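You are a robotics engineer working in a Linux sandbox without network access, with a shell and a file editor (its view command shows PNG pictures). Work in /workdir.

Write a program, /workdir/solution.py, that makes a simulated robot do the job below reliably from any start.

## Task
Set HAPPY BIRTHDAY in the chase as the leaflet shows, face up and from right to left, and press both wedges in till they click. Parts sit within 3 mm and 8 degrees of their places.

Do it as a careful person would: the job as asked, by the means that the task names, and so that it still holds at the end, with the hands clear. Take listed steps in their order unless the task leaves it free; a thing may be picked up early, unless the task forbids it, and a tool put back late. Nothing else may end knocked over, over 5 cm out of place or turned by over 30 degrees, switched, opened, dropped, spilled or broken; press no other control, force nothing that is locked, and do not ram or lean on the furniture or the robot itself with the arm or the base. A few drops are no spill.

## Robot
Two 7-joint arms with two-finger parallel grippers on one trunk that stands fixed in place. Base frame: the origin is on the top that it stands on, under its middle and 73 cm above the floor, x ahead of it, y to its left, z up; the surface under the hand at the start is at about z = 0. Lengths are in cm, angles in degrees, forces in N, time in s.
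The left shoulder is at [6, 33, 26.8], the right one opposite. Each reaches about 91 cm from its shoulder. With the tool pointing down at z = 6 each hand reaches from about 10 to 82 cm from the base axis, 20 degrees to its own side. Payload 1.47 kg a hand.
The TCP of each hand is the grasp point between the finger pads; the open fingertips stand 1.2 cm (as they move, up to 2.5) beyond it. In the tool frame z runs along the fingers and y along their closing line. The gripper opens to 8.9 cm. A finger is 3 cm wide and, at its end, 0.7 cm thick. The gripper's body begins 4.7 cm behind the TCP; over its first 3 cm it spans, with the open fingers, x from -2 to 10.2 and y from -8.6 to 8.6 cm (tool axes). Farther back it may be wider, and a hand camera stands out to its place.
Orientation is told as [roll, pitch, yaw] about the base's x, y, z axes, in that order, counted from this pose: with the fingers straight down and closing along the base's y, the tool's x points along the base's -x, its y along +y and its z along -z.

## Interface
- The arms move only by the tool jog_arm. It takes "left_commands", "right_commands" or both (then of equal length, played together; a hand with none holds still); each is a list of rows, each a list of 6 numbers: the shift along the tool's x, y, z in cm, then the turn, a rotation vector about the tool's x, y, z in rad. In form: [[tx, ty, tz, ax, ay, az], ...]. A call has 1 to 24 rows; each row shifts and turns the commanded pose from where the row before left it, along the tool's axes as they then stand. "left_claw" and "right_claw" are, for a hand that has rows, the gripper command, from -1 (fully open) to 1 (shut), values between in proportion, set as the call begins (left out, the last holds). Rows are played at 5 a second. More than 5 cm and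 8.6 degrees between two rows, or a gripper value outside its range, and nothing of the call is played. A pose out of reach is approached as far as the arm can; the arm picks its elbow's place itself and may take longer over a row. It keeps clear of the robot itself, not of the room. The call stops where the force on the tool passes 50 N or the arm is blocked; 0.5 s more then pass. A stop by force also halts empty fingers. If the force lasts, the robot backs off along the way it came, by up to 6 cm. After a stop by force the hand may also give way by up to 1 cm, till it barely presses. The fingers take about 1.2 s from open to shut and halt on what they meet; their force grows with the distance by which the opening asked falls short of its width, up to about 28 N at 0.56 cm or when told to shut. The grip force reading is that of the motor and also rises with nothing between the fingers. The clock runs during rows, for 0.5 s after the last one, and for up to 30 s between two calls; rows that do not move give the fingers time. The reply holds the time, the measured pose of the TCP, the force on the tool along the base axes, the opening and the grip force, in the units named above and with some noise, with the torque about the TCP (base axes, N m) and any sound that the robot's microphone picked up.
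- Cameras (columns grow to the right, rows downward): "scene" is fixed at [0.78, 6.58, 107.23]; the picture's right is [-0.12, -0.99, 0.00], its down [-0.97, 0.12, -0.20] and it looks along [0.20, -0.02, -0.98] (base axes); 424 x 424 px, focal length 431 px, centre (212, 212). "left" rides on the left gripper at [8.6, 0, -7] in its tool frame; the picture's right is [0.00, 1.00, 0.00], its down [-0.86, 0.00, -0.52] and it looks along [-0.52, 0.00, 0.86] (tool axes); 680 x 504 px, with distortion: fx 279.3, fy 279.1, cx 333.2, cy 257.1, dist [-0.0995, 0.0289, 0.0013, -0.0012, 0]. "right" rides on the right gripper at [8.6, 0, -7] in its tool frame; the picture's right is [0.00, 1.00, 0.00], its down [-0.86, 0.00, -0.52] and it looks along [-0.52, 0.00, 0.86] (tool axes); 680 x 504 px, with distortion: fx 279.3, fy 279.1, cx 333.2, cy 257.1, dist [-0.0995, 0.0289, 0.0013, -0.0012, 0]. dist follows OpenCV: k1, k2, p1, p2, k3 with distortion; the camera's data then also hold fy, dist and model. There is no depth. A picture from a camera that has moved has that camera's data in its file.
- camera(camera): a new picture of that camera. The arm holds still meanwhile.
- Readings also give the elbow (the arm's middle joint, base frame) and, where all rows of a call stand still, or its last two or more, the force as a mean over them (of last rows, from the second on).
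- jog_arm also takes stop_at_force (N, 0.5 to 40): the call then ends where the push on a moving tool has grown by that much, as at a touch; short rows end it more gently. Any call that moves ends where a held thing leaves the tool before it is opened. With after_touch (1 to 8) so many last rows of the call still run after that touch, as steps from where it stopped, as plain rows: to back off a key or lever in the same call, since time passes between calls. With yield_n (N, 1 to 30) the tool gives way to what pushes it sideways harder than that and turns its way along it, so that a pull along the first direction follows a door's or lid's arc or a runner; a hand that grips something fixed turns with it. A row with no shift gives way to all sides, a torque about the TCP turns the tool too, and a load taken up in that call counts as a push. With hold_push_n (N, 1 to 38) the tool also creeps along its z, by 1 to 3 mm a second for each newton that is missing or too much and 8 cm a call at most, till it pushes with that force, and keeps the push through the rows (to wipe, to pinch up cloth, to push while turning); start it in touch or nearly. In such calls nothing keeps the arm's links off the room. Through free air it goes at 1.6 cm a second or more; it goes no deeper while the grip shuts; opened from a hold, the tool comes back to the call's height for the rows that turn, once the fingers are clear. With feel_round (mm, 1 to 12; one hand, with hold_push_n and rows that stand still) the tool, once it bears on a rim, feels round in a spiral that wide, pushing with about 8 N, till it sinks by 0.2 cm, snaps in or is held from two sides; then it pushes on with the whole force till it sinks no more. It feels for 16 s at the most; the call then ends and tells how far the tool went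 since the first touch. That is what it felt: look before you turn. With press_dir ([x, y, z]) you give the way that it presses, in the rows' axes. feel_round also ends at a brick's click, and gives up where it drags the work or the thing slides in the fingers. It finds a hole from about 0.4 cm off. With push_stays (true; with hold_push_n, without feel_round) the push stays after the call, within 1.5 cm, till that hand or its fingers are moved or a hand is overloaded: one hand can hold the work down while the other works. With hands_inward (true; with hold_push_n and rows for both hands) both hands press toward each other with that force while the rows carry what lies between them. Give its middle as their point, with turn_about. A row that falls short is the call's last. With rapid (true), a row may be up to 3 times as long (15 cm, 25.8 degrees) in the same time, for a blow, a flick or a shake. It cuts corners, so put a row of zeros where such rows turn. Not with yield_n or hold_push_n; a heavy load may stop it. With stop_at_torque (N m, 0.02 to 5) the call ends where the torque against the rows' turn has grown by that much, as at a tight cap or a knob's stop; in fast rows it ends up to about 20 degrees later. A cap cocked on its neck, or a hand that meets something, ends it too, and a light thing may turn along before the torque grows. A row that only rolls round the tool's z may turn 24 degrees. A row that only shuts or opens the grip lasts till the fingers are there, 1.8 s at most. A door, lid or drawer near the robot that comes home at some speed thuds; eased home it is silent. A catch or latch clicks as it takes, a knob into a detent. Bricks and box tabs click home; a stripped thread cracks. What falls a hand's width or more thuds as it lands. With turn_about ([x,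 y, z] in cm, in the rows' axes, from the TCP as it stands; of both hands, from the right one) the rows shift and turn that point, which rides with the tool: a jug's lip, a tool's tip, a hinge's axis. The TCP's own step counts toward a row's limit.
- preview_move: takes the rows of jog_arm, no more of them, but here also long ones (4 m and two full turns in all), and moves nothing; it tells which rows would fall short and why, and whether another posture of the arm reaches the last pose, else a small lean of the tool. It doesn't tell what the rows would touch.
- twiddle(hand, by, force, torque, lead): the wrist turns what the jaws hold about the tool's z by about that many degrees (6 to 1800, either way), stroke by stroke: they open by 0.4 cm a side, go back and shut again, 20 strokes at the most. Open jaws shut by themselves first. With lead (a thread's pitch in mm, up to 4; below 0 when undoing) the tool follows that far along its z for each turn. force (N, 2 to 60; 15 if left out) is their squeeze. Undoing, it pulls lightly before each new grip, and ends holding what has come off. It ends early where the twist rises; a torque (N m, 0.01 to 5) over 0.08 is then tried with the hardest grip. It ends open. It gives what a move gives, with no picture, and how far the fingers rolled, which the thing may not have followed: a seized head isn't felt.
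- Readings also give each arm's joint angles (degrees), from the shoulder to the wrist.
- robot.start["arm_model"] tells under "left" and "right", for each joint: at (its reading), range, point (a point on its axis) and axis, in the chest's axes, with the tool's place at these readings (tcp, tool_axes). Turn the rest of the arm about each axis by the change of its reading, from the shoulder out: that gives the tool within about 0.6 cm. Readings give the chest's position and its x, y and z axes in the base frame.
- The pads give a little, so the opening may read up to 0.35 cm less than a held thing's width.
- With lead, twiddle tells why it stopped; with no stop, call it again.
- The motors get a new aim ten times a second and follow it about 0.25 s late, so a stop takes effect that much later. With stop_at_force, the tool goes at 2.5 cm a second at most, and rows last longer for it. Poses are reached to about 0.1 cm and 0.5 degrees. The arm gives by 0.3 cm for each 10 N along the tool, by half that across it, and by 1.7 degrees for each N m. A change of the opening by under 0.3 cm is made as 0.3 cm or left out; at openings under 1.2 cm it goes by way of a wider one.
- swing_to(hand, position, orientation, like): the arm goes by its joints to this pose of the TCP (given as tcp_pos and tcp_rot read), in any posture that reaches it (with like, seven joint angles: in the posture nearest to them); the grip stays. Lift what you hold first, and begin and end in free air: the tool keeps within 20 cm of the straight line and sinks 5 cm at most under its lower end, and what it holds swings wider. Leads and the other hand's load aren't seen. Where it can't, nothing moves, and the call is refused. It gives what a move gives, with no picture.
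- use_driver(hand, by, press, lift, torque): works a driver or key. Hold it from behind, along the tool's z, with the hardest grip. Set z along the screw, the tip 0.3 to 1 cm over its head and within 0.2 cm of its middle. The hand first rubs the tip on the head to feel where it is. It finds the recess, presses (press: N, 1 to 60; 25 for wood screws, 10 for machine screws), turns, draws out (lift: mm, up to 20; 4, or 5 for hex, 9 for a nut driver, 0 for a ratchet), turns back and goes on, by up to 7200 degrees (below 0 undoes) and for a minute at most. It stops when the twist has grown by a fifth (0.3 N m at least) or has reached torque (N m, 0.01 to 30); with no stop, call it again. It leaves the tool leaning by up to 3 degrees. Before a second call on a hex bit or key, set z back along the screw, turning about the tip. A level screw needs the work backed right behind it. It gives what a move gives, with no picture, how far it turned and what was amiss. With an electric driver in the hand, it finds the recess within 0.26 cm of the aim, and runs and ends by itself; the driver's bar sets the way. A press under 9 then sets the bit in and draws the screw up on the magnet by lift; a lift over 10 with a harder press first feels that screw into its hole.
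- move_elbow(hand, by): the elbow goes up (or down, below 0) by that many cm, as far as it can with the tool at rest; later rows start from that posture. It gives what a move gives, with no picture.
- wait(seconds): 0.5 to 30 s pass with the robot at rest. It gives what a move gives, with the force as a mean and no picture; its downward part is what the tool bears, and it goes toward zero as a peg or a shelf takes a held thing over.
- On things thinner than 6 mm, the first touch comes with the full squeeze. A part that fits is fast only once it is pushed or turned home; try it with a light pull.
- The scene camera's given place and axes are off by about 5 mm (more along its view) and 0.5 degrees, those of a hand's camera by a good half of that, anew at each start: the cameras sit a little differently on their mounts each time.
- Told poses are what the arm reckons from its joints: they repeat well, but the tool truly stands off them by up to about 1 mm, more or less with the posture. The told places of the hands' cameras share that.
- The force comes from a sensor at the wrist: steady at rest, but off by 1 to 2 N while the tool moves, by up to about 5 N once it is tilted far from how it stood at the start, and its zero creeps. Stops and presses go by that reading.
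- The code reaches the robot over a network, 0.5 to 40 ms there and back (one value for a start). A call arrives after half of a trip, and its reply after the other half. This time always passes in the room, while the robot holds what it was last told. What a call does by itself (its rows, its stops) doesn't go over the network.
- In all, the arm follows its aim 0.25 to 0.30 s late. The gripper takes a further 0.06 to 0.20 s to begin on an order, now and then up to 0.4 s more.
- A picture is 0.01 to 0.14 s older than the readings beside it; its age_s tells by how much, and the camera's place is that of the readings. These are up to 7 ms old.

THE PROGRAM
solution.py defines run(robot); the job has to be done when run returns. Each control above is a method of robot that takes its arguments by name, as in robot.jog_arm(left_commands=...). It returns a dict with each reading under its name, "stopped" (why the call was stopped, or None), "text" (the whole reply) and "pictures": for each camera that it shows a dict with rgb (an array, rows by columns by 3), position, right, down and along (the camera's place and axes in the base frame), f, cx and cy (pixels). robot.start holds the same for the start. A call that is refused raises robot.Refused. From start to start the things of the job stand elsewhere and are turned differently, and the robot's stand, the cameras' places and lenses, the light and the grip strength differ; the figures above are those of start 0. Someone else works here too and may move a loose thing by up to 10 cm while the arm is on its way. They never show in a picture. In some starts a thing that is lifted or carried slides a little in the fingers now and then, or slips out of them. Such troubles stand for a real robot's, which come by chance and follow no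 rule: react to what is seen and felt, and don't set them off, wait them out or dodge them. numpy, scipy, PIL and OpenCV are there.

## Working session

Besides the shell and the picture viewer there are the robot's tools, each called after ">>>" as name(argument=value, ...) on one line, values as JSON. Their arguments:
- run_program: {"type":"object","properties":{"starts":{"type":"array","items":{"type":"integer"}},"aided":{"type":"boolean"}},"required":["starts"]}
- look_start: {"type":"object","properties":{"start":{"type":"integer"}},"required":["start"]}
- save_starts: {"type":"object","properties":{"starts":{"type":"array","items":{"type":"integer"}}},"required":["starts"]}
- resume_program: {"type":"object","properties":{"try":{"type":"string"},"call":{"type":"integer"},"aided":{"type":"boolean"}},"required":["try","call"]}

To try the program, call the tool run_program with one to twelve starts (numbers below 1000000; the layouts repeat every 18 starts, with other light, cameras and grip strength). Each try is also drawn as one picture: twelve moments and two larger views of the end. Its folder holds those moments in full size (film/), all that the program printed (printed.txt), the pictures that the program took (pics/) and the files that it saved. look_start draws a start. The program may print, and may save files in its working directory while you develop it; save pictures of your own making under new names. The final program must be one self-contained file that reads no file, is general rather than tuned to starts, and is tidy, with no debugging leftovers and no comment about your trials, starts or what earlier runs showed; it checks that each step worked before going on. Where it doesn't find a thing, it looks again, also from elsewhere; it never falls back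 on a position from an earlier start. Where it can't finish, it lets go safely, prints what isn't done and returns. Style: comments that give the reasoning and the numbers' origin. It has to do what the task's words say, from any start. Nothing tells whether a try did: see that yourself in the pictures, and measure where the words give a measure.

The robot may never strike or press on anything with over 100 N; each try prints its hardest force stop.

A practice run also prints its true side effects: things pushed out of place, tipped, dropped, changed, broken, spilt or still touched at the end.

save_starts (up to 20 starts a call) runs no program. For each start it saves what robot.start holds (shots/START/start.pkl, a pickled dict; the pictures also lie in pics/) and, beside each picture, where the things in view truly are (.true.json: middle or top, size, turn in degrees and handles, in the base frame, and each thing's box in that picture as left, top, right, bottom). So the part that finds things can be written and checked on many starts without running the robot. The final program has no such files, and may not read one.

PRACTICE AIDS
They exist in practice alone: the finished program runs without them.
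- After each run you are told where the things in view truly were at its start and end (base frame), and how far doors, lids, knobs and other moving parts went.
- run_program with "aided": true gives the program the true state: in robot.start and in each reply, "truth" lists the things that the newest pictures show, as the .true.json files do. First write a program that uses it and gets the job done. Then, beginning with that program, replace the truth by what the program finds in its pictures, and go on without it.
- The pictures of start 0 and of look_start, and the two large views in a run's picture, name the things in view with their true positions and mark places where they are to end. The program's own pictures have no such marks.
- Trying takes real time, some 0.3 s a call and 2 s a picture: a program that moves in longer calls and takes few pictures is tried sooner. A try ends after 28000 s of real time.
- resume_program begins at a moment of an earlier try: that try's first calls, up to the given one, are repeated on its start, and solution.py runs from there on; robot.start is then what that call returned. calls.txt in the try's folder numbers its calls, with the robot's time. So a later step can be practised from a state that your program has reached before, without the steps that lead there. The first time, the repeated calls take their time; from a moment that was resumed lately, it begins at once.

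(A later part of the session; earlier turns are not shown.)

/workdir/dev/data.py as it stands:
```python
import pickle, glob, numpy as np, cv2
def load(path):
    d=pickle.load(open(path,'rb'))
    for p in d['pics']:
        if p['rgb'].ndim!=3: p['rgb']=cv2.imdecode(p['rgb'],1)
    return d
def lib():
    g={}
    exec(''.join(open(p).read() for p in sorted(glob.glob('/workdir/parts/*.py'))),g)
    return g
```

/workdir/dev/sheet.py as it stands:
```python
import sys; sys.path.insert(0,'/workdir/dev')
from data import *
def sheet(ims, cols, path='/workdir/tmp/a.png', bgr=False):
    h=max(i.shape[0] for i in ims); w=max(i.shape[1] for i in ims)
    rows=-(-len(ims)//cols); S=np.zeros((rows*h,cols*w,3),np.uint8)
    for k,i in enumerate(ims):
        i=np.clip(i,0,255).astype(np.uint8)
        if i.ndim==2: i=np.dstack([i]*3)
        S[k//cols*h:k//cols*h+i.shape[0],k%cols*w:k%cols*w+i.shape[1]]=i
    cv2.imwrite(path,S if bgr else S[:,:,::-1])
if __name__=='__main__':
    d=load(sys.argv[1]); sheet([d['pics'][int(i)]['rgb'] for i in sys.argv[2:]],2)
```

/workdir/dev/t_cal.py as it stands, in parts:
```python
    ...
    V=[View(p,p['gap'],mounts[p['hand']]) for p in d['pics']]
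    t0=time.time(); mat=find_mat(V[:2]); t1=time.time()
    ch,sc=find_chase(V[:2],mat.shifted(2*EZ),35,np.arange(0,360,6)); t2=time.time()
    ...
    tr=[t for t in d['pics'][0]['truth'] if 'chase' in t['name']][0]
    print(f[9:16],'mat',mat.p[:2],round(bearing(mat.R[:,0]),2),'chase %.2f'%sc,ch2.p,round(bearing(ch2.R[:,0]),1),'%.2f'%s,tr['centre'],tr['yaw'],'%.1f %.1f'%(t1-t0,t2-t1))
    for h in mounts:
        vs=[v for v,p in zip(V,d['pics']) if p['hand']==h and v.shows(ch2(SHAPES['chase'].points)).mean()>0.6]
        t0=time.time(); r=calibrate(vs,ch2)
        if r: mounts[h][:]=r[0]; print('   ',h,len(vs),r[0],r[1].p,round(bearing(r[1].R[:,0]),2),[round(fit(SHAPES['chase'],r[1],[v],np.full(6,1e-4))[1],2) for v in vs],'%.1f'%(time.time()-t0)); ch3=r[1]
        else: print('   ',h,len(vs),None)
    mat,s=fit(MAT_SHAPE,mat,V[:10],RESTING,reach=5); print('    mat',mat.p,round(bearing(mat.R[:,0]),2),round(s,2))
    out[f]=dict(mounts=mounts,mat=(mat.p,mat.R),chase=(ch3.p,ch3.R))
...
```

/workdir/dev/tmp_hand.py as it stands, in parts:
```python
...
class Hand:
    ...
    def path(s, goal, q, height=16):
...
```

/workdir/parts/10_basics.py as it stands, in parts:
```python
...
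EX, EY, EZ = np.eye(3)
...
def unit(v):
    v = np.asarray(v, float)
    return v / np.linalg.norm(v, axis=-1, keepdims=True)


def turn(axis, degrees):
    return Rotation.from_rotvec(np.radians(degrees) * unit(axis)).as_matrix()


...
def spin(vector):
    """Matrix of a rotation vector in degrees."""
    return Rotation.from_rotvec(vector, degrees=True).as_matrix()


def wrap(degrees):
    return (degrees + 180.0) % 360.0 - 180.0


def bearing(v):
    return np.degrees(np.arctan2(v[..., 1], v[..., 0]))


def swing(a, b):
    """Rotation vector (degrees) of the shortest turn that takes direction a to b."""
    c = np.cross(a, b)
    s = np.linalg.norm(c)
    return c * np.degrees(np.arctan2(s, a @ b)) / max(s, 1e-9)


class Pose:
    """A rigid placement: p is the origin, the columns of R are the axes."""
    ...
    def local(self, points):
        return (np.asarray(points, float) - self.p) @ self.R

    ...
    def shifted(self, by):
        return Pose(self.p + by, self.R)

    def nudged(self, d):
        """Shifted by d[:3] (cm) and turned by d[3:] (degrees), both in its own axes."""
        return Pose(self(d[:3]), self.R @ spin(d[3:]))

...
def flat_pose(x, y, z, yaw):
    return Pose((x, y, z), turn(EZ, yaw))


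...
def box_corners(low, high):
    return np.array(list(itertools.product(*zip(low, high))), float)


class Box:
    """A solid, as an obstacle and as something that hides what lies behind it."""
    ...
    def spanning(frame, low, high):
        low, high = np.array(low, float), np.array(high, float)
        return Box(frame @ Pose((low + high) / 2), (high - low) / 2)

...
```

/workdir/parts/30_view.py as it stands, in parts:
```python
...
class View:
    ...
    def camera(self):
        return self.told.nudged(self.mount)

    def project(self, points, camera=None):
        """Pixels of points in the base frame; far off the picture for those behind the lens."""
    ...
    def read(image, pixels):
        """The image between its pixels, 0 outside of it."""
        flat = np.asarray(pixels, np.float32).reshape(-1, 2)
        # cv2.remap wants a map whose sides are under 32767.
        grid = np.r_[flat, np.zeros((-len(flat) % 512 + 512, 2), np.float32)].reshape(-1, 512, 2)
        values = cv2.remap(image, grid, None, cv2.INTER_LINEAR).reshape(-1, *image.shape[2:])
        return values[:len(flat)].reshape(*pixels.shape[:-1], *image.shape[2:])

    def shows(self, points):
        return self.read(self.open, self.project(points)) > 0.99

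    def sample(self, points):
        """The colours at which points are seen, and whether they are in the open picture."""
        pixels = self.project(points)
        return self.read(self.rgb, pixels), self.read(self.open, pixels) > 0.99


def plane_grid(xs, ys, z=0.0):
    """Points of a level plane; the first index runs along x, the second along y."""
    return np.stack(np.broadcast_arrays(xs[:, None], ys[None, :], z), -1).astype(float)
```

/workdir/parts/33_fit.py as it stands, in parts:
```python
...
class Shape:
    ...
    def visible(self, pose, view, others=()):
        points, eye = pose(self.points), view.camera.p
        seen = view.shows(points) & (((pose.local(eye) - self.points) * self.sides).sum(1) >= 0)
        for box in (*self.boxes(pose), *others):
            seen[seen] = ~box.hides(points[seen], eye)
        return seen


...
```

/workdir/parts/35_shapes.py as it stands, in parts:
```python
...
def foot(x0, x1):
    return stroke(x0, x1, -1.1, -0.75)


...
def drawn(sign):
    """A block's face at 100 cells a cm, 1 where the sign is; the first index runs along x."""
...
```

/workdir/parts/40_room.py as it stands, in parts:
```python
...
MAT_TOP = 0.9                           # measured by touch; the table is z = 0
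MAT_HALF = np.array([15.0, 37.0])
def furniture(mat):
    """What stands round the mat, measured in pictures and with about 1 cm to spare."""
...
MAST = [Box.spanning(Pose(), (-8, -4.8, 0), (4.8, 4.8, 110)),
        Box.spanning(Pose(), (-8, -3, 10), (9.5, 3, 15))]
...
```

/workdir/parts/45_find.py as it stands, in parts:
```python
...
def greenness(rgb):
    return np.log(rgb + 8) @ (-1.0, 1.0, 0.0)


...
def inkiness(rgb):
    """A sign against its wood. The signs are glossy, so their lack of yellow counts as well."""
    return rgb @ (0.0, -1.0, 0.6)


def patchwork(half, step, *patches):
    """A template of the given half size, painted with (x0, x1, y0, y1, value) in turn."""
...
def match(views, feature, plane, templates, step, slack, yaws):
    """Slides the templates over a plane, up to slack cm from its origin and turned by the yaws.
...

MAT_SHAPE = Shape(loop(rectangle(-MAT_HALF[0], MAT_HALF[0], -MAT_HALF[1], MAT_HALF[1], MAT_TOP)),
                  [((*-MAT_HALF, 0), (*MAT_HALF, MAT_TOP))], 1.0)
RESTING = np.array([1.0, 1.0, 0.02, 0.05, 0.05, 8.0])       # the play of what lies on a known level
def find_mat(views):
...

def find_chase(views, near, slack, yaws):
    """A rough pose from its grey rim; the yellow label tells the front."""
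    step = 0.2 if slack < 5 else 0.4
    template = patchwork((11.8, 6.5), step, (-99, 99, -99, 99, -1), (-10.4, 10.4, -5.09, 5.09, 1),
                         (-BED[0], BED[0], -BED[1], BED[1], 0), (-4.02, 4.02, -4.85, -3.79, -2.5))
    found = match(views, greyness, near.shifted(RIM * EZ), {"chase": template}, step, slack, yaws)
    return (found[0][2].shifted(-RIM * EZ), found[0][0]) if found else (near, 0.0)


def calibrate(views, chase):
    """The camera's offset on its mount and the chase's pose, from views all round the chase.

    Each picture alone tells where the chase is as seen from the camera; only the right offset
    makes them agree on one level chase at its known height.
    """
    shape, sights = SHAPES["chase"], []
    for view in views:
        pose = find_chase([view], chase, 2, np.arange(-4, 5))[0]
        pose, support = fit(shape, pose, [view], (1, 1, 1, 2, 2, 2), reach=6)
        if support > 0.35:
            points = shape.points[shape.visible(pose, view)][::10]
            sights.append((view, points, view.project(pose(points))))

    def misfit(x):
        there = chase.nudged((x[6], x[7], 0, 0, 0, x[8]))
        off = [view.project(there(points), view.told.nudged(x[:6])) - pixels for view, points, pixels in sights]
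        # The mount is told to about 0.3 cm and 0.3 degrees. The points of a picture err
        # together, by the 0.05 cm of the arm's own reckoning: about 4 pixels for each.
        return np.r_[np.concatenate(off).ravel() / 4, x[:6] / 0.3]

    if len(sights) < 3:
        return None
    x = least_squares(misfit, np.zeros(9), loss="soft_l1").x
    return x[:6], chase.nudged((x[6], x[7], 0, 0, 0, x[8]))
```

```bash
cd /workdir; python3 - <<'E'
s=open('parts/45_find.py').read()
i=s.index('def calibrate')
s=s[:i]+'''def calibrate(views, chase, mount):
    """Sets the camera's offset on its mount from views all round the chase.

    Each picture alone tells where the chase is as seen from the camera; only the right offset
    makes them agree on one level chase at its known height. Gives the chase's pose, or None.
    """
    shape = SHAPES["chase"]

    def chase_at(x):
        return flat_pose(x[6], x[7], MAT_TOP + FLOOR, x[8])

    def misfit(x):
        off = [view.project(chase_at(x)(points), view.told.nudged(x[:6])) - pixels
               for view, points, pixels in sights]
        # The points of a picture err together, by the arm's own reckoning, so they count as
        # rough (3 pixels). The mount is told to about 0.3 cm and 0.3 degrees.
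        off = np.concatenate(off).ravel() / 3
        return np.r_[off / np.sqrt(np.hypot(1, off)), x[:6] / 0.3]

    x = np.r_[mount, chase.p[:2], bearing(chase.R[:, 0])]
    for reach in (4, 3, 2):
        sights = []
        for view in views:
            starts = [chase_at(x), find_chase([view], chase_at(x), 2, np.arange(-4, 5))[0]]
            pose, support = max((fit(shape, start, [view], (0.3, 0.3, 0.3, 0.4, 0.4, 0.6), reach=reach)
                                 for start in starts), key=lambda one: one[1])
            if support > 0.45:
                points = shape.points[shape.visible(pose, view)][::10]
                sights.append((view, points, view.project(pose(points))))
        if len(sights) < 3:
            return None
        x = least_squares(misfit, x).x
        mount[:] = x[:6]
    return chase_at(x)
'''
open('parts/45_find.py','w').write(s)
s=open('dev/t_cal.py').read()
s=s.replace("r=calibrate(vs,ch2)","r=calibrate(vs,ch2,mounts[h]); r=r and (mounts[h].copy(),r)").replace("[round(fit(SHAPES['chase'],r[1],[v],np.full(6,1e-4))[1],2) for v in vs]","np.array([fit(SHAPES['chase'],r[1],[v],np.full(6,1e-4))[1] for v in vs])")
open('dev/t_cal.py','w').write(s)
E
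python3 dev/t_cal.py | grep -v chase
```

```text
    left 1 None
    right 5 [-0.01  0.5   0.13 -0.12  0.36 -0.07] [ 29.51 -21.92   2.  ] -89.65 [0.73 0.58 0.53 0.68 0.17] 0.8
    mat [ 36.32 -21.93   0.02] 0.26 0.55
    left 1 None
    right 3 [ 0.21  0.18 -0.55 -0.1   0.09 -0.06] [ 29.68 -11.89   2.  ] -90.04 [0.7  0.69 0.62] 0.5
    mat [ 35.66 -11.93  -0.07] 0.08 0.6
    left 6 [ 0.44  0.1   0.53 -0.02  0.03 -0.27] [ 29.55 -12.03   2.  ] -90.04 [0.61 0.52 0.58 0.75 0.49 0.47] 1.0
    right 6 [ 0.13 -0.2  -0.27 -0.03  0.27  0.09] [ 29.61 -12.04   2.  ] -90.32 [0.72 0.61 0.55 0.83 0.56 0.57] 1.0
    mat [ 35.59 -11.3   -0.02] -0.08 0.62
    left 4 [ 0.06 -0.14 -0.05 -0.24  0.04 -0.19] [ 29.4  -12.03   2.  ] -90.02 [0.76 0.67 0.6  0.78] 0.7
    right 5 [-0.18 -0.14 -0.49  0.11 -0.07  0.06] [ 29.43 -12.03   2.  ] -90.05 [0.7  0.64 0.66 0.8  0.58] 0.9
    mat [ 35.42 -12.03  -0.08] 0.02 0.8
    left 5 [ 0.01  0.02  0.32 -0.06 -0.09  0.05] [ 29.53 -11.91   2.  ] -89.93 [0.71 0.64 0.66 0.79 0.58] 0.9
    right 7 [-0.04 -0.12  0.05 -0.12  0.01  0.01] [ 29.54 -11.93   2.  ] -89.95 [0.7  0.55 0.52 0.74 0.42 0.55 0.56] 1.2
    mat [ 35.53 -11.94  -0.08] 0.07 0.7
    left 6 [-0.1  -0.07 -0.07 -0.54  0.35 -0.05] [29.89  5.83  2.  ] 72.56 [0.71 0.51 0.71 0.78 0.62 0.59] 1.1
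    right 4 [ 0.25  0.13 -0.14  0.02  0.28 -0.16] [29.83  5.73  2.  ] 72.36 [0.67 0.65 0.8  0.7 ] 0.8
    mat [35.53  8.   -0.1 ] 0.02 0.69
    left 4 [ 0.    0.01 -0.23 -0.19  0.06  0.35] [29.42  2.84  2.  ] -89.91 [0.72 0.65 0.65 0.63] 0.7
    right 4 [0.18 0.09 0.42 0.09 0.12 0.24] [29.52  2.99  2.  ] -90.02 [0.73 0.65 0.63 0.75] 0.7
    mat [35.52  2.97 -0.07] 0.13 0.65
    left 8 [-0.05  0.32 -0.69  0.05 -0.05  0.  ] [29.59 -1.95  2.  ] -90.09 [0.67 0.66 0.48 0.75 0.65 0.6  0.56 0.57] 1.4
    right 4 [ 0.35 -0.03  0.16 -0.22 -0.    0.3 ] [29.51 -2.04  2.  ] -89.78 [0.77 0.63 0.65 0.78] 0.7
    mat [35.58 -1.99 -0.05] 0.14 0.66
    left 5 [ 0.03 -0.22  0.21  0.26 -0.    0.08] [ 29.68 -14.66   2.  ] -89.97 [0.61 0.49 0.63 0.7  0.27] 0.9
    right 6 [ 0.21 -0.29 -0.48  0.07 -0.21  0.23] [ 29.73 -14.54   2.  ] -90.09 [0.72 0.67 0.62 0.8  0.68 0.59] 1.1
    mat [ 35.54 -12.03  -0.  ] -0.01 0.67
    left 2 None
    right 8 [ 0.12  0.23 -0.09 -0.06  0.1   0.02] [ 24.53 -17.1    2.  ] -90.01 [0.69 0.53 0.56 0.62 0.58 0.6  0.05 0.53] 1.4
    mat [ 30.55 -17.1   -0.04] -0.02 0.57
    left 5 [ 0.09  0.28 -0.03 -0.12 -0.1   0.08] [ 29.51 -12.01   2.  ] -90.22 [0.73 0.63 0.44 0.75 0.47] 0.9
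    right 7 [-0.12  0.05 -0.13  0.21  0.14 -0.02] [ 29.6  -12.01   2.  ] -89.94 [0.69 0.69 0.61 0.74 0.59 0.69 0.68] 1.2
    mat [ 35.64 -11.98  -0.07] 0.05 0.68
    left 6 [ 0.14 -0.13 -0.56 -0.22 -0.11  0.08] [ 29.57 -12.01   2.  ] -90.08 [0.65 0.62 0.68 0.74 0.62 0.69] 1.1
    right 4 [ 0.    0.09 -0.17 -0.09  0.03 -0.07] [ 29.69 -12.07   2.  ] -90.28 [0.68 0.6  0.6  0.75] 0.7
    mat [ 35.63 -12.07  -0.04] -0.1 0.68
```

```bash
cd /workdir; python3 - <<'E'
s=open('parts/45_find.py').read()
i=s.index('MAT_SHAPE = '); j=s.index('def find_chase')
s=s[:i]+'''def find_mat(views, near, slack, yaws):
    (x, y), step = MAT_HALF, 0.2 if slack < 5 else 0.5
    template = patchwork(MAT_HALF + 2, step, (-99, 99, -99, 99, -1), (-x, x, -y, y, 1),
                         (2 - x, x - 2, 2 - y, y - 2, 0.2))
    found = match(views, greenness, near.shifted(MAT_TOP * EZ), {"mat": template}, step, slack, yaws)
    return found[0][2].shifted(-MAT_TOP * EZ)


'''+s[j:]
open('parts/45_find.py','w').write(s)
s=open('dev/t_cal.py').read()
s=s.replace("find_mat(V[:2])","find_mat(V[:2],Pose((35,0,0)),35,np.arange(-30,31,2))").replace("mat,s=fit(MAT_SHAPE,mat,V[:10],RESTING,reach=5)","mat=find_mat(V[:10],mat,2,np.arange(-2,2.1,.4))").replace("RESTING","(1,1,.02,.05,.05,3)")
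open('dev/t_cal.py','w').write(s)
E
python3 dev/t_cal.py | grep "  mat"
cat >> dev/data.py <<'E'
def views(f,g):
    d=load(f); c=pickle.load(open('/workdir/tmp/cal.pkl','rb'))[f]
    V=[g['View'](p,p['gap'],c['mounts'][p['hand']]) for p in d['pics']]
    for v,p in zip(V,d['pics']): v.tag=p['tag']; v.truth=p['truth']; v.hand=p['hand']
    return V,g['Pose'](*c['mat']),g['Pose'](*c['chase'])
FILES=sorted(glob.glob('runs/00[89]*/pics.pkl'))
E
cat > dev/t_odd.py <<'E'
import sys,time; sys.path.insert(0,'/workdir/dev')
from data import *
from sheet import sheet
G=lib(); globals().update(G)
ims=[]
for f,k in (('runs/009_start7/pics.pkl',3),('runs/009_start6/pics.pkl',4),('runs/009_start4/pics.pkl',7),('runs/009_start5/pics.pkl',3)):
    V,mat,ch=views(f,G); v=V[k]
    xs=np.arange(0,56,.2); ys=np.arange(-30,30,.2)+v.camera.p[1]
    P=plane_grid(xs,ys,.9); rgb,seen=v.sample(P)
    u=rgb.astype(np.uint8); near=cv2.medianBlur(u,3).astype(np.float32); back=cv2.medianBlur(u,41).astype(np.float32)
    d=np.log(near+10)-np.log(back+10)
    odd=np.maximum(2.5*(d[...,0]-d[...,1]),-d[...,1]).clip(0,.5)*seen
    ims+=[rgb[::-1,::-1],(odd*500)[::-1,::-1],(cv2.GaussianBlur(odd,(0,0),4)*800)[::-1,::-1]]
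sheet(ims,6)
E
python3 dev/t_odd.py
```

```text
    mat [ 35.6 -21.9   0. ] -0.0 0.63
    mat [ 35.6 -11.9   0. ] -0.0 0.54
    mat [ 35.5 -12.1   0. ] -0.0 0.62
    mat [ 35.5 -12.    0. ] -0.0 0.53
    mat [ 35.5 -12.    0. ] -0.0 0.56
    mat [35.6  8.1  0. ] -0.0 0.61
    mat [35.5  2.9  0. ] -0.0 0.46
    mat [35.5 -2.1  0. ] -0.0 0.61
    mat [ 35.6 -12.    0. ] -0.0 0.59
    mat [ 30.5 -17.    0. ] -0.0 0.36
    mat [ 35.5 -12.    0. ] -0.0 0.47
    mat [ 35.6 -12.    0. ] -0.0 0.59
```

View /workdir/tmp/a.png

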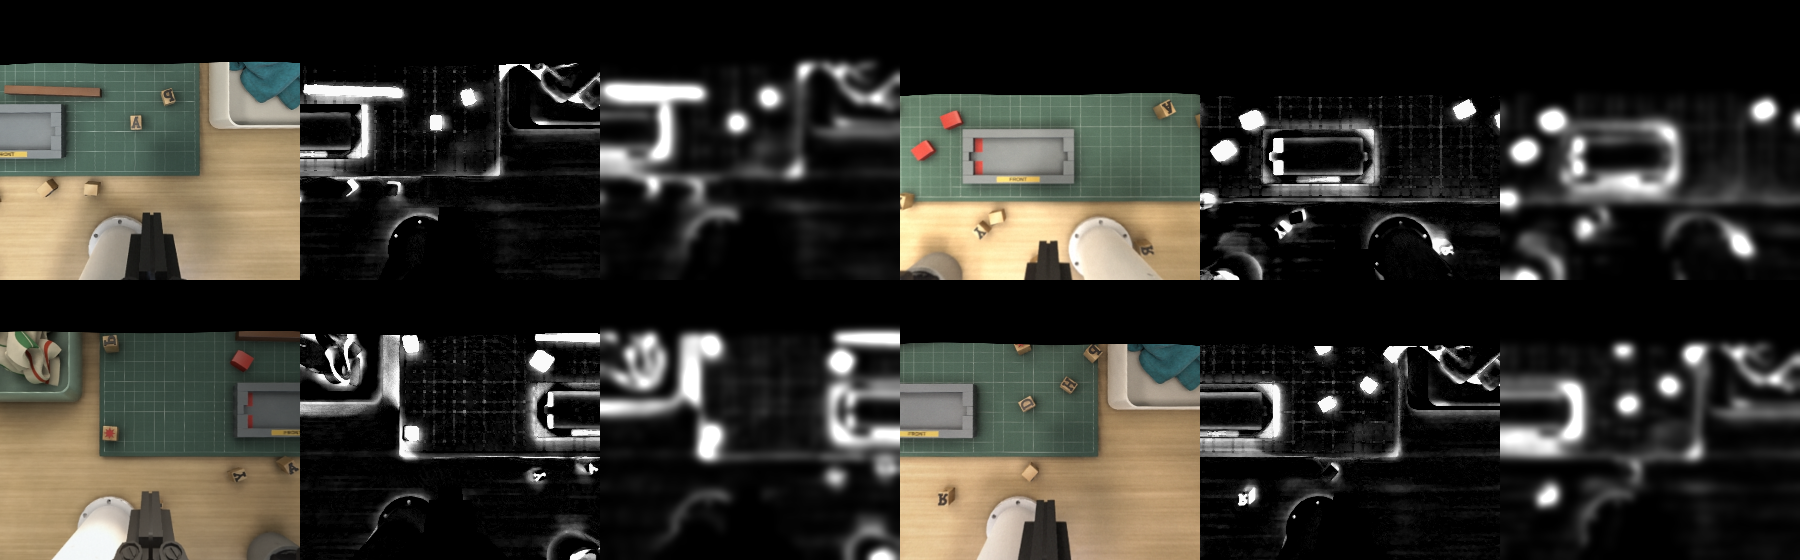

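```bash
cd /workdir; cat > parts/46_spots.py <<'E'


def find_spots(views, mat, area, known):
    """Places in the area (x0, x1, y0, y1) where something lies that is none of the known solids.

    On the mat anything that isn't green counts. On the table the blocks have the wood's own
    colour, so there it is sharp edges that count. Gives (strength, point), the clearest first.
    """
    step = 0.2
    xs, ys = np.arange(area[0], area[1], step), np.arange(area[2], area[3], step)
    points = plane_grid(xs, ys, MAT_TOP)
    beyond = (abs(mat.local(points)[..., :2]) - MAT_HALF).max(-1)
    total, count = np.zeros((2, len(xs), len(ys)), np.float32)
    for view in views:
        eye = view.camera.p
        rgb, seen = view.sample(points)
        hidden = cv2.dilate((~seen).astype(np.uint8), np.ones((5, 5)))
        for corners in known:
            # What a solid hides is the shadow that it would cast from the camera's place.
            rays = np.c_[corners[:, :2], np.minimum(corners[:, 2], 0.85 * eye[2])] - eye
            shadow = eye[:2] + rays[:, :2] * (MAT_TOP - eye[2]) / rays[:, 2:]
            cells = ((shadow - (xs[0], ys[0])) / step)[:, ::-1].astype(np.int32)
            cv2.fillConvexPoly(hidden, cv2.convexHull(cells), 1)
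        green, on_mat = greenness(rgb), (beyond < -0.3) & (hidden == 0)
        odd = np.zeros(beyond.shape)
        if on_mat.any():
            odd += on_mat * np.clip((np.percentile(green[on_mat], 60) - green - 0.14) / 0.1, 0, 1)
        light = cv2.GaussianBlur(np.log(rgb.mean(2) + 8), (0, 0), 0.7)
        slope = np.hypot(*np.gradient(light, step))
        odd += (beyond > 1.0) * np.clip((slope - 0.15) / 0.3, 0, 1)
        # Near, steep views tell more than far, slanting ones.
        weight = (hidden == 0) * (eye[2] / ((points - eye) ** 2).sum(2)) ** 2
        total, count = total + weight * odd, count + weight
    odd = ndimage.gaussian_filter(total / np.maximum(count, 1e-9), 0.8 / step)
    peaks = np.argwhere((odd == ndimage.maximum_filter(odd, round(2.2 / step))) & (odd > 0.1))
    return sorted(((odd[i, j], points[i, j]) for i, j in peaks), key=lambda spot: -spot[0])
E
cat >> parts/40_room.py <<'E'


def column(shoulder):
    """Points round the column that an arm stands on, with its flange."""
    ring = np.array([turn(EZ, angle)[:, 0] for angle in range(0, 360, 30)])
    return np.r_[shoulder * (1, 1, 0) + 6.2 * ring, shoulder + 6.2 * ring]
E
cat > dev/t_odd.py <<'E'
import sys,time; sys.path.insert(0,'/workdir/dev')
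from data import *
from sheet import sheet
G=lib(); globals().update(G)
np.set_printoptions(precision=1,suppress=True,linewidth=200)
ims=[]
for f in FILES:
    V,mat,ch=views(f,G); vs=[v for v in V if v.tag in('over','survey')]
    known=[b.corners() for b in furniture(mat)+MAST]+[column(np.array([6,s*33,26.8])) for s in (1,-1)]+[Box.spanning(ch,SHAPES['chase'].low,SHAPES['chase'].high).corners(0.4)]
    area=(-2,mat.p[0]+18,mat.p[1]-52,mat.p[1]+52)
    t0=time.time(); S=find_spots(vs,mat,area,known); t1=time.time()
    T={(t['name'],tuple(t['centre'])):t for v in vs for t in v.truth}
    miss=[]; used=set()
    for t in T.values():
        if 'block' not in t['name']: continue
        dd=[np.linalg.norm(p[:2]-t['centre'][:2]) for s,p in S]; i=int(np.argmin(dd)); used.add(i)
        if dd[i]>1.0 or S[i][0]<.4: miss.append((t['name'][7],t['tilt'],round(float(dd[i]),1),round(float(S[i][0]),2)))
    print(f[9:16],len(S),'%.1f'%(t1-t0),miss,[round(float(s),2) for i,(s,p) in enumerate(S) if i not in used and s<.8])
    P=plane_grid(np.arange(area[0],area[1],.25),np.arange(area[2],area[3],.25),.9); rgb=vs[0].sample(P); rgb2=vs[1].sample(P)
    im=np.where((rgb2[1]&((P[...,1]<0)|~rgb[1]))[...,None],rgb2[0],rgb[0]).astype(np.uint8).copy()
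    for s,p in S: cv2.circle(im,(int((p[1]-area[2])*4),int((p[0]-area[0])*4)),9,(255,0,255) if s>.4 else (0,255,255),1)
    ims.append(im[::-1,::-1])
sheet(ims,3)
E
python3 dev/t_odd.py
```

```text
start13 32 0.2 [] [0.8, 0.69, 0.48, 0.47, 0.43, 0.36, 0.29, 0.29, 0.23, 0.2, 0.19, 0.18, 0.17, 0.16, 0.1]
start2/ 43 0.2 [('p', 90, 2.1, 0.51), ('y', 32, 1.5, 0.51)] [0.79, 0.7, 0.42, 0.38, 0.35, 0.34, 0.34, 0.32, 0.32, 0.31, 0.26, 0.24, 0.23, 0.21, 0.21, 0.21, 0.2, 0.16, 0.15, 0.15, 0.14, 0.13, 0.13, 0.12, 0.12, 0.11]
start10 40 0.2 [] [0.8, 0.8, 0.48, 0.45, 0.4, 0.38, 0.36, 0.33, 0.32, 0.31, 0.29, 0.29, 0.28, 0.28, 0.27, 0.25, 0.24, 0.15, 0.12, 0.11, 0.1, 0.1]
start12 40 0.2 [] [0.49, 0.47, 0.42, 0.38, 0.37, 0.36, 0.34, 0.33, 0.31, 0.3, 0.27, 0.27, 0.25, 0.23, 0.2, 0.17, 0.16, 0.14, 0.14, 0.11]
start14 48 0.2 [('o', 21, 1.3, 0.7), ('r', 23, 1.1, 0.7)] [0.8, 0.8, 0.8, 0.79, 0.79, 0.79, 0.79, 0.79, 0.48, 0.44, 0.42, 0.39, 0.39, 0.37, 0.33, 0.33, 0.29, 0.29, 0.24, 0.24, 0.19, 0.18, 0.18, 0.13, 0.12, 0.11, 0.11, 0.11, 0.11, 0.11, 0.11, 0.1]
start17 43 0.2 [] [0.79, 0.79, 0.79, 0.79, 0.79, 0.45, 0.41, 0.38, 0.32, 0.32, 0.3, 0.27, 0.26, 0.25, 0.22, 0.22, 0.22, 0.21, 0.19, 0.16, 0.16, 0.15, 0.15, 0.15, 0.14, 0.12]
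start3/ 40 0.2 [] [0.79, 0.78, 0.78, 0.47, 0.38, 0.36, 0.34, 0.33, 0.31, 0.31, 0.3, 0.28, 0.28, 0.28, 0.27, 0.26, 0.24, 0.19, 0.17, 0.15, 0.14, 0.13, 0.12]
start4/ 37 0.2 [] [0.79, 0.79, 0.78, 0.45, 0.44, 0.41, 0.39, 0.35, 0.34, 0.3, 0.3, 0.29, 0.29, 0.27, 0.27, 0.26, 0.24, 0.24, 0.23, 0.19]
start5/ 44 0.2 [('t', 90, 1.0, 0.43)] [0.45, 0.43, 0.42, 0.38, 0.37, 0.35, 0.34, 0.32, 0.32, 0.32, 0.31, 0.3, 0.3, 0.29, 0.27, 0.27, 0.24, 0.18, 0.17, 0.15, 0.14, 0.13, 0.12, 0.11, 0.11]
start6/ 34 0.1 [('a', 90, 1.2, 0.58), ('b', 0, 0.7, 0.33)] [0.79, 0.78, 0.78, 0.78, 0.51, 0.46, 0.45, 0.44, 0.34, 0.26, 0.24, 0.24, 0.24, 0.23, 0.22, 0.18, 0.12]
start7/ 36 0.2 [] [0.79, 0.79, 0.78, 0.57, 0.49, 0.47, 0.45, 0.4, 0.39, 0.36, 0.34, 0.31, 0.29, 0.29, 0.28, 0.25, 0.23, 0.2, 0.17, 0.15]
start9/ 36 0.2 [('a', 21, 1.2, 0.73), ('o', 0, 1.2, 0.67)] [0.8, 0.47, 0.41, 0.4, 0.38, 0.37, 0.37, 0.36, 0.35, 0.35, 0.31, 0.3, 0.29, 0.22, 0.17, 0.15, 0.11, 0.11]
```

View /workdir/tmp/a.png

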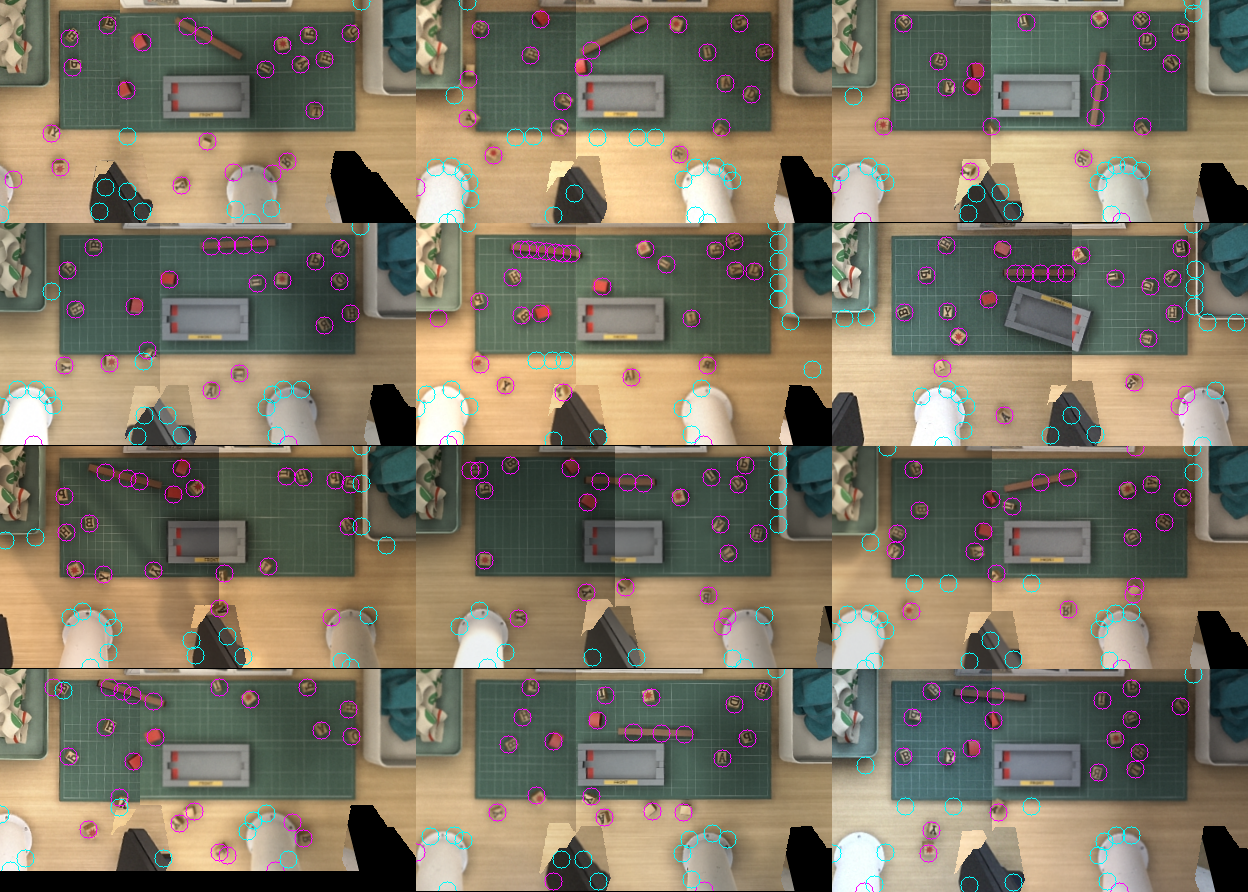

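```bash
cd /workdir; python3 - <<'E'
s=open('parts/40_room.py').read()
s=s[:s.index('\n\ndef column')]
s+='''

def column(x, y, foot, radius, height):
    """Points round an upright column with a wider flange at its foot."""
    ring = np.array([turn(EZ, angle)[:, 0] for angle in range(0, 360, 30)])
    return np.r_[(x, y, 0) + foot * ring, (x, y, 1.5) + foot * ring, (x, y, height) + radius * ring]
'''
open('parts/40_room.py','w').write(s)
E
cat > parts/47_recognise.py <<'E'


class Thing:
    """A part where it was last seen. kind is a key of SHAPES."""

    def __init__(self, kind, pose, score=0.0):
        self.kind, self.shape, self.pose, self.score = kind, SHAPES[kind], pose, score

    @property
    def box(self):
        return Box.spanning(self.pose, self.shape.low, self.shape.high)

    @property
    def centre(self):
        return self.box.pose.p


FACES = {sign: cv2.GaussianBlur(drawn(sign).astype(np.float32), (0, 0), 6)[5::10, 5::10].copy() for sign in SIGNS}
FREE = np.array([0.5, 0.5, 0.5, 8.0, 8.0, 8.0])             # how far a first guess may be off,
RESTING = np.array([0.5, 0.5, 0.08, 0.3, 0.3, 8.0])         # and one of a part that lies flat
# The six ways that a box can lie, as the turn from its place in the chase.
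RESTS = [np.eye(3), turn(EY, 90), turn(EY, -90), turn(EX, 90), turn(EX, -90), turn(EX, 180)]


def ground(mat, point):
    return MAT_TOP if (abs(mat.local(point)[:2]) < MAT_HALF + 0.3).all() else 0.0


def along_sight(view, point, rise):
    """The shift that raises a point by so much and keeps it at its place in the picture."""
    way = view.camera.p - point
    return way * rise / way[2]


def likeness(sign, pose, views):
    """How well the pictures of a block's face correlate with the sign."""
    face, scores = FACES[sign], []
    xs, ys = ((np.arange(n) - (n - 1) / 2) * 0.1 for n in face.shape)
    points = pose(plane_grid(xs, ys, (BODY + TYPE_HIGH) / 2))
    for view in views:
        rgb, seen = view.sample(points)
        # Seen flatter than 20 degrees, a sign's own walls hide it.
        if seen.mean() > 0.6 and unit(view.camera.p - points[0, 0]) @ pose.R[:, 2] > 0.34:
            ink = inkiness(rgb[seen])
            scores.append(np.cov(ink, face[seen])[0, 1] / face[seen].std() / np.hypot(ink.std(), 0.06 * ink.mean()))
    return np.mean(scores) if scores else 0.0


def settled(kind, pose, views, mat, others):
    """A guess fitted to the pictures, and set down on the mat or the table. Gives pose, support."""
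    shape = SHAPES[kind]
    pose, support = fit(shape, pose, views, FREE, others)
    corners = pose(shape.corners)
    middle, up = corners.mean(0), pose.R[:, abs(pose.R[2]).argmax()]
    tilt = swing(up * np.sign(up[2]), EZ)
    flat = np.linalg.norm(tilt) < 11        # on the mat's edge a block leans by 18 degrees or more
    if flat:
        pose = Pose(middle + spin(tilt) @ (pose.p - middle), spin(tilt) @ pose.R)
        corners = pose(shape.corners)
    lowest = corners[corners[:, 2].argmin()]
    rise = ground(mat, middle if flat else lowest) - lowest[2]
    if abs(rise) > 1.2:
        return pose, 0.5 * support
    pose = pose.shifted(along_sight(views[0], middle, rise))
    return fit(shape, pose, views, RESTING if flat else (0.3, 0.3, 0.1, 4, 4, 4), others, reach=2)


def read_sign(views, point, mat, others, normals=(EZ,), signs=SIGNS):
    """The block about a point whose sign faces one of the given ways and fits best."""
    found = []
    for normal in normals:
        plane = Pose(point + 1.1 * normal, spin(swing(EZ, normal)))
        found += match(views[:1], inkiness, plane, {sign: FACES[sign] for sign in signs}, 0.1, 1.6, range(0, 360, 10))
    found.sort(key=lambda one: -one[0])
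    things = [Thing("I", Pose(point))]
    # A plain I also fits parts of other letters, so the best guesses of several signs are tried.
    for sign in list(dict.fromkeys(sign for score, sign, _ in found if score > 0.5))[:4]:
        face = next(pose for _, name, pose in found if name == sign)
        pose, support = settled(sign, face @ Pose(-2.22 * EZ), views, mat, others)
        things.append(Thing(sign, pose, 0.7 * likeness(sign, pose, views) + 0.3 * support))
    return max(things, key=lambda thing: thing.score)


def normals_facing(view, point):
    """Directions 20 degrees apart that a face may point in and still be read from this view."""
    normals = [turn(EZ, azimuth) @ turn(EY, tilt) @ EZ for tilt in (23, 45, 68, 90)
               for azimuth in np.arange(0, 360, 20 / np.sin(np.radians(tilt)))]
    return [normal for normal in normals if normal @ unit(view.camera.p - point) > 0.42]


def is_red(kind, pose, views):
    """The share of a part's inside that looks much redder than the picture as a whole."""
    shape, view = SHAPES[kind], views[0]
    middle = (shape.low + shape.high) / 2
    rgb, seen = view.sample(pose(middle + np.r_[0.3 * (shape.corners - middle), 0.7 * (shape.corners - middle)]))
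    # Against the mat's 0.15 in greenness, wood has -0.2, the bar -0.35 and a wedge -0.7.
    return np.mean(seen & (greenness(rgb) < {"wedge": -0.42, "bar": -0.1}[kind]))


def read_wedge(views, point, mat, others):
    """A wedge that lies on a broad face; which end is chamfered shows in how well each way fits."""
    template = patchwork((2.2, 1.8), 0.1, (-1.8, 1.8, -1.35, 1.35, 1))
    things = [Thing("wedge", Pose(point))]
    level = ground(mat, point)
    found = match(views[:1], redness, Pose(point + along_sight(views[0], point, level + 0.8 - point[2])),
                  {"wedge": template}, 0.1, 1.6, range(0, 180, 10))
    for _, _, face in found[:4]:
        for end in (0, 180):
            pose = face @ Pose(-0.1 * EZ, turn(EZ, end) @ RESTS[1]) @ Pose(-1.7 * EZ)
            if is_red("wedge", pose, views) > 0.6:
                pose, support = settled("wedge", pose, views, mat, others)
                things.append(Thing("wedge", pose, support * is_red("wedge", pose, views)))
    return max(things, key=lambda thing: thing.score)


def find_bar(views, near, slack, yaws, mat, others):
    step = 0.15 if slack < 5 else 0.3
    template = patchwork((10.2, 1.9), step, (-9.2, 9.2, -0.9, 0.9, 1))
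    things = [Thing("bar", near)]
    for _, _, pose in match(views, redness, near.shifted(0.9 * EZ), {"bar": template}, step, slack, yaws)[:3]:
        pose = pose.shifted(EZ * (ground(mat, pose.p) - pose.p[2]))
        seeing = sorted(views, key=lambda view: np.linalg.norm(view.camera.p - pose.p) + 99 * ~view.shows(pose.p))
        pose, support = fit(SHAPES["bar"], pose, seeing[:3], RESTING, others, reach=4)
        things.append(Thing("bar", pose, support * is_red("bar", pose, seeing)))
    return max(things, key=lambda thing: thing.score)
E
cat > dev/t_rec.py <<'E'
import sys,time; sys.path.insert(0,'/workdir/dev')
from data import *
from sheet import sheet
G=lib(); globals().update(G)
np.set_printoptions(precision=1,suppress=True,linewidth=200)
def sname(t): return t['name'].split()[1].upper() if 'letter' in t['name'] else t['name'].split()[0]
good=[];bad=[];false=[];wed=[]
for f in FILES:
    V,mat,ch=views(f,G); vs=[v for v in V if v.tag in('over','survey')]
    fixed=[b.corners(.5) for b in furniture(mat)+MAST]+[column(6,s*33,7.3,6,27) for s in (1,-1)]+[column(0,0,7,5,9)]+[Box.spanning(ch,SHAPES['chase'].low,SHAPES['chase'].high).corners(0.4)]
    area=(-2,mat.p[0]+18,mat.p[1]-52,mat.p[1]+52)
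    t0=time.time()
    bar=find_bar(vs,mat.shifted(MAT_TOP*EZ),45,range(0,180,4),mat,[]); t1=time.time()
    S=find_spots(vs,mat,area,fixed+[bar.box.corners(.5)])
    T=list({(t['name'],tuple(t['centre'])):t for v in vs for t in v.truth}.values())
    tb=[t for t in T if 'bar' in t['name']][-1]
    out=[]
    for s,p in S:
        if s<.25: continue
        see=sorted([v for v in vs if v.shows(p+box_corners((-2,-2,0),(2,2,2))).all()],key=lambda v:np.linalg.norm(v.camera.p-p)**2/v.camera.p[2])[:2]
        if not see: out.append('unseen'); continue
        c=p+EZ*(ground(mat,p)+1.1-p[2])
        a=read_sign(see,c,mat,[]); 
        if a.score<.7:
            b=read_wedge(see,c,mat,[])
            if b.score>.3: wed.append(b.score); continue
        dd=[np.linalg.norm(p[:2]-t['centre'][:2]) for t in T]; t=T[int(np.argmin(dd))]
        if min(dd)>2: false.append(a.score); continue
        e=np.linalg.norm(a.centre-t['centre']); dy=wrap(bearing(a.pose.R[:,0])-t['yaw']); sym={'H':180,'I':180,'star':90}.get(a.kind,360); dy=(dy+sym/2)%sym-sym/2
        if a.kind==sname(t) and e<.5 and abs(dy)<8: good.append(a.score)
        else: out.append('%s(t%d)->%s %.2f e%.1f dy%d'%(sname(t),t['tilt'],a.kind,a.score,e,dy))
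    print(f[9:16],len(S),'%.1f %.1f'%(t1-t0,time.time()-t1),'bar %.2f'%bar.score,bar.centre-tb['centre'],out)
print('good',len(good),np.percentile(good,[0,2,10,50])*100,'false',np.sort(false)[::-1][:12]*100,'wedge',np.sort(wed)*100)
E
python3 dev/t_rec.py
```

```text
Traceback (most recent call last):
  File "/workdir/dev/t_rec.py", line 13, in <module>
    bar=find_bar(vs,mat.shifted(MAT_TOP*EZ),45,range(0,180,4),mat,[]); t1=time.time()
  File "<string>", line 805, in find_bar
  File "<string>", line 805, in <lambda>
  File "<string>", line 244, in shows
  File "<string>", line 241, in read
TypeError: reshape() takes exactly 1 argument (0 given)
```

```bash
cd /workdir; sed -i 's/return values\[:len(flat)\].reshape(\*pixels.shape\[:-1\], \*image.shape\[2:\])/return values[:len(flat)].reshape(pixels.shape[:-1] + image.shape[2:])/' parts/30_view.py; python3 dev/t_rec.py
```

```text
start13 19 0.3 1.6 bar 0.68 [-0.   0.1  0.4] ['A(t90)->T 0.37 e1.4 dy36']
start2/ 22 0.3 1.6 bar 0.55 [ 0.5 -0.5  0.1] []
start10 18 0.2 1.6 bar 0.74 [ 0.  -0.1 -0. ] []
start12 20 0.2 1.7 bar 0.71 [-0.1 -0.  -0. ] []
start14 25 0.2 1.7 bar 0.76 [ 0.   0.1 -0. ] ['star(t21)->star 0.58 e0.7 dy5', 'R(t23)->star 0.43 e0.8 dy12']
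start17 21 0.2 1.6 bar 0.63 [ 0. -0. -0.] ['Y(t90)->Y 0.26 e1.4 dy-5']
start3/ 20 0.2 1.6 bar 0.66 [-0.1 -0.1  0.1] []
start4/ 19 0.2 1.7 bar 0.77 [ 0.1  0.1 -0.1] ['A(t18)->A 0.67 e0.6 dy1']
start5/ 24 0.2 1.7 bar 0.58 [ 0.  -0.1  0. ] ['T(t90)->Y 0.36 e1.8 dy168', 'T(t90)->A 0.37 e1.5 dy135']
start6/ 21 0.2 1.8 bar 0.59 [-0.   0.   0.1] ['H(t0)->H 0.54 e0.6 dy0', 'P(t0)->I 0.53 e0.5 dy0', 'star(t0)->star 0.63 e0.7 dy2', 'A(t90)->T 0.30 e2.0 dy94', 'T(t0)->I 0.00 e1.3 dy-35', 'B(t0)->B 0.41 e1.1 dy0']
start7/ 20 0.2 1.6 bar 0.46 [ 0.1 -0.   0. ] ['R(t90)->A 0.31 e1.5 dy-158', 'T(t90)->I 0.40 e1.2 dy2']
start9/ 23 0.2 1.7 bar 0.41 [ 0.1 -0.1  0. ] ['A(t21)->A 0.70 e0.5 dy0']
good 157 [38.8 57.  71.9 80.4] false [85.5 85.3 84.8 84.5 84.5 84.4 81.3 81.3 80.8 77.7 75.9 47.7] wedge [44.6 48.2 51.3 54.  55.1 56.5 59.6 61.6 62.5 63.1 63.3 64.2 64.2 65.1 65.3 67.7 68.2 68.3 69.1 69.9 70.1 70.1 75.  75.9]
```

```bash
cd /workdir; sed -i 's/^RESTING = np.array(\[0.5, 0.5, 0.08, 0.3, 0.3, 8.0\]) /RESTING = np.array([0.5, 0.5, 0.002, .03, .03, 8.0])/' parts/47_recognise.py; sed -i 's/(0.3, 0.3, 0.1, 4, 4, 4)/(0.3, 0.3, 0.02, 4, 4, 4)/' parts/47_recognise.py
cat >> dev/sheet.py <<'E'
def crop(v,things,centre=None,half=50,zoom=3,text='',colors=((0,255,0),(255,0,255),(0,255,255))):
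    c=v.project(np.asarray(centre if centre is not None else things[0].centre,float)); x0,y0=int(c[0])-half,int(c[1])-half
    im=cv2.warpAffine(np.clip(v.rgb,0,255).astype(np.uint8),np.float32([[zoom,0,-x0*zoom],[0,zoom,-y0*zoom]]),(2*half*zoom,)*2,flags=cv2.INTER_CUBIC)
    for k,t in enumerate(things):
        P=v.project(t.pose(t.shape.points[t.shape.visible(t.pose,v)]))
        for p in P: cv2.circle(im,(int(round((p[0]-x0)*zoom)),int(round((p[1]-y0)*zoom))),1,colors[k%3],-1)
    cv2.putText(im,text,(2,12),0,.45,(255,255,255),3); cv2.putText(im,text,(2,12),0,.45,(0,0,0),1)
    return im
E
cat > dev/t_rec2.py <<'E'
import sys,time; sys.path.insert(0,'/workdir/dev')
from data import *
from sheet import sheet,crop
G=lib(); globals().update(G)
np.set_printoptions(precision=1,suppress=True,linewidth=200)
def sname(t): return t['name'].split()[1].upper() if 'letter' in t['name'] else t['name'].split()[0]
ims=[]; good=[]; errs=[]
rng=np.random.default_rng(0)
for f in FILES:
    V,mat,ch=views(f,G)
    for v in V:
        if not v.tag.startswith(('close','around')): continue
        for t in v.truth:
            c=np.array(t['centre'])
            if 'block' not in t['name'] or np.linalg.norm(v.camera.p-c)>22 or not v.shows(c+box_corners((-1.3,-1.3,-1),(1.3,1.3,1.1))).all(): continue
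            c0=c+np.r_[rng.normal(0,.4,2),0]
            a=read_sign([v],c0,mat,[]); s0=a.score
            if t['tilt']>0:
                t0=time.time(); b=read_sign([v],c0,mat,[],normals_facing(v,c0)); 
                if b.score>a.score: a=b
                tilt=np.degrees(np.arccos(a.pose.R[2,2]))
                ims.append(crop(v,[a],c,45,2,'%s%d %s %.2f/%.2f %d e%.1f'%(sname(t)[0],t['tilt'],a.kind[0],s0,a.score,tilt,np.linalg.norm(a.centre-c)))); dt=time.time()-t0
            elif a.kind==sname(t): good.append(a.score); errs.append(np.linalg.norm((a.centre-c)[:2]))
            else: print(f,v.tag,sname(t),a.kind,a.score)
print(len(good),np.percentile(good,[0,2,10,50])*100,np.percentile(errs,[50,90,100])*10,dt)
sheet(ims,8)
E
python3 dev/t_rec2.py
```

```text
runs/009_start5/pics.pkl around letter t block D I 0.6827225435532371
runs/009_start6/pics.pkl close letter d block D A 0.4161407376296289
191 [47.3 57.9 68.4 77.7] [1.1 2.8 9.6] 0.46890854835510254
```

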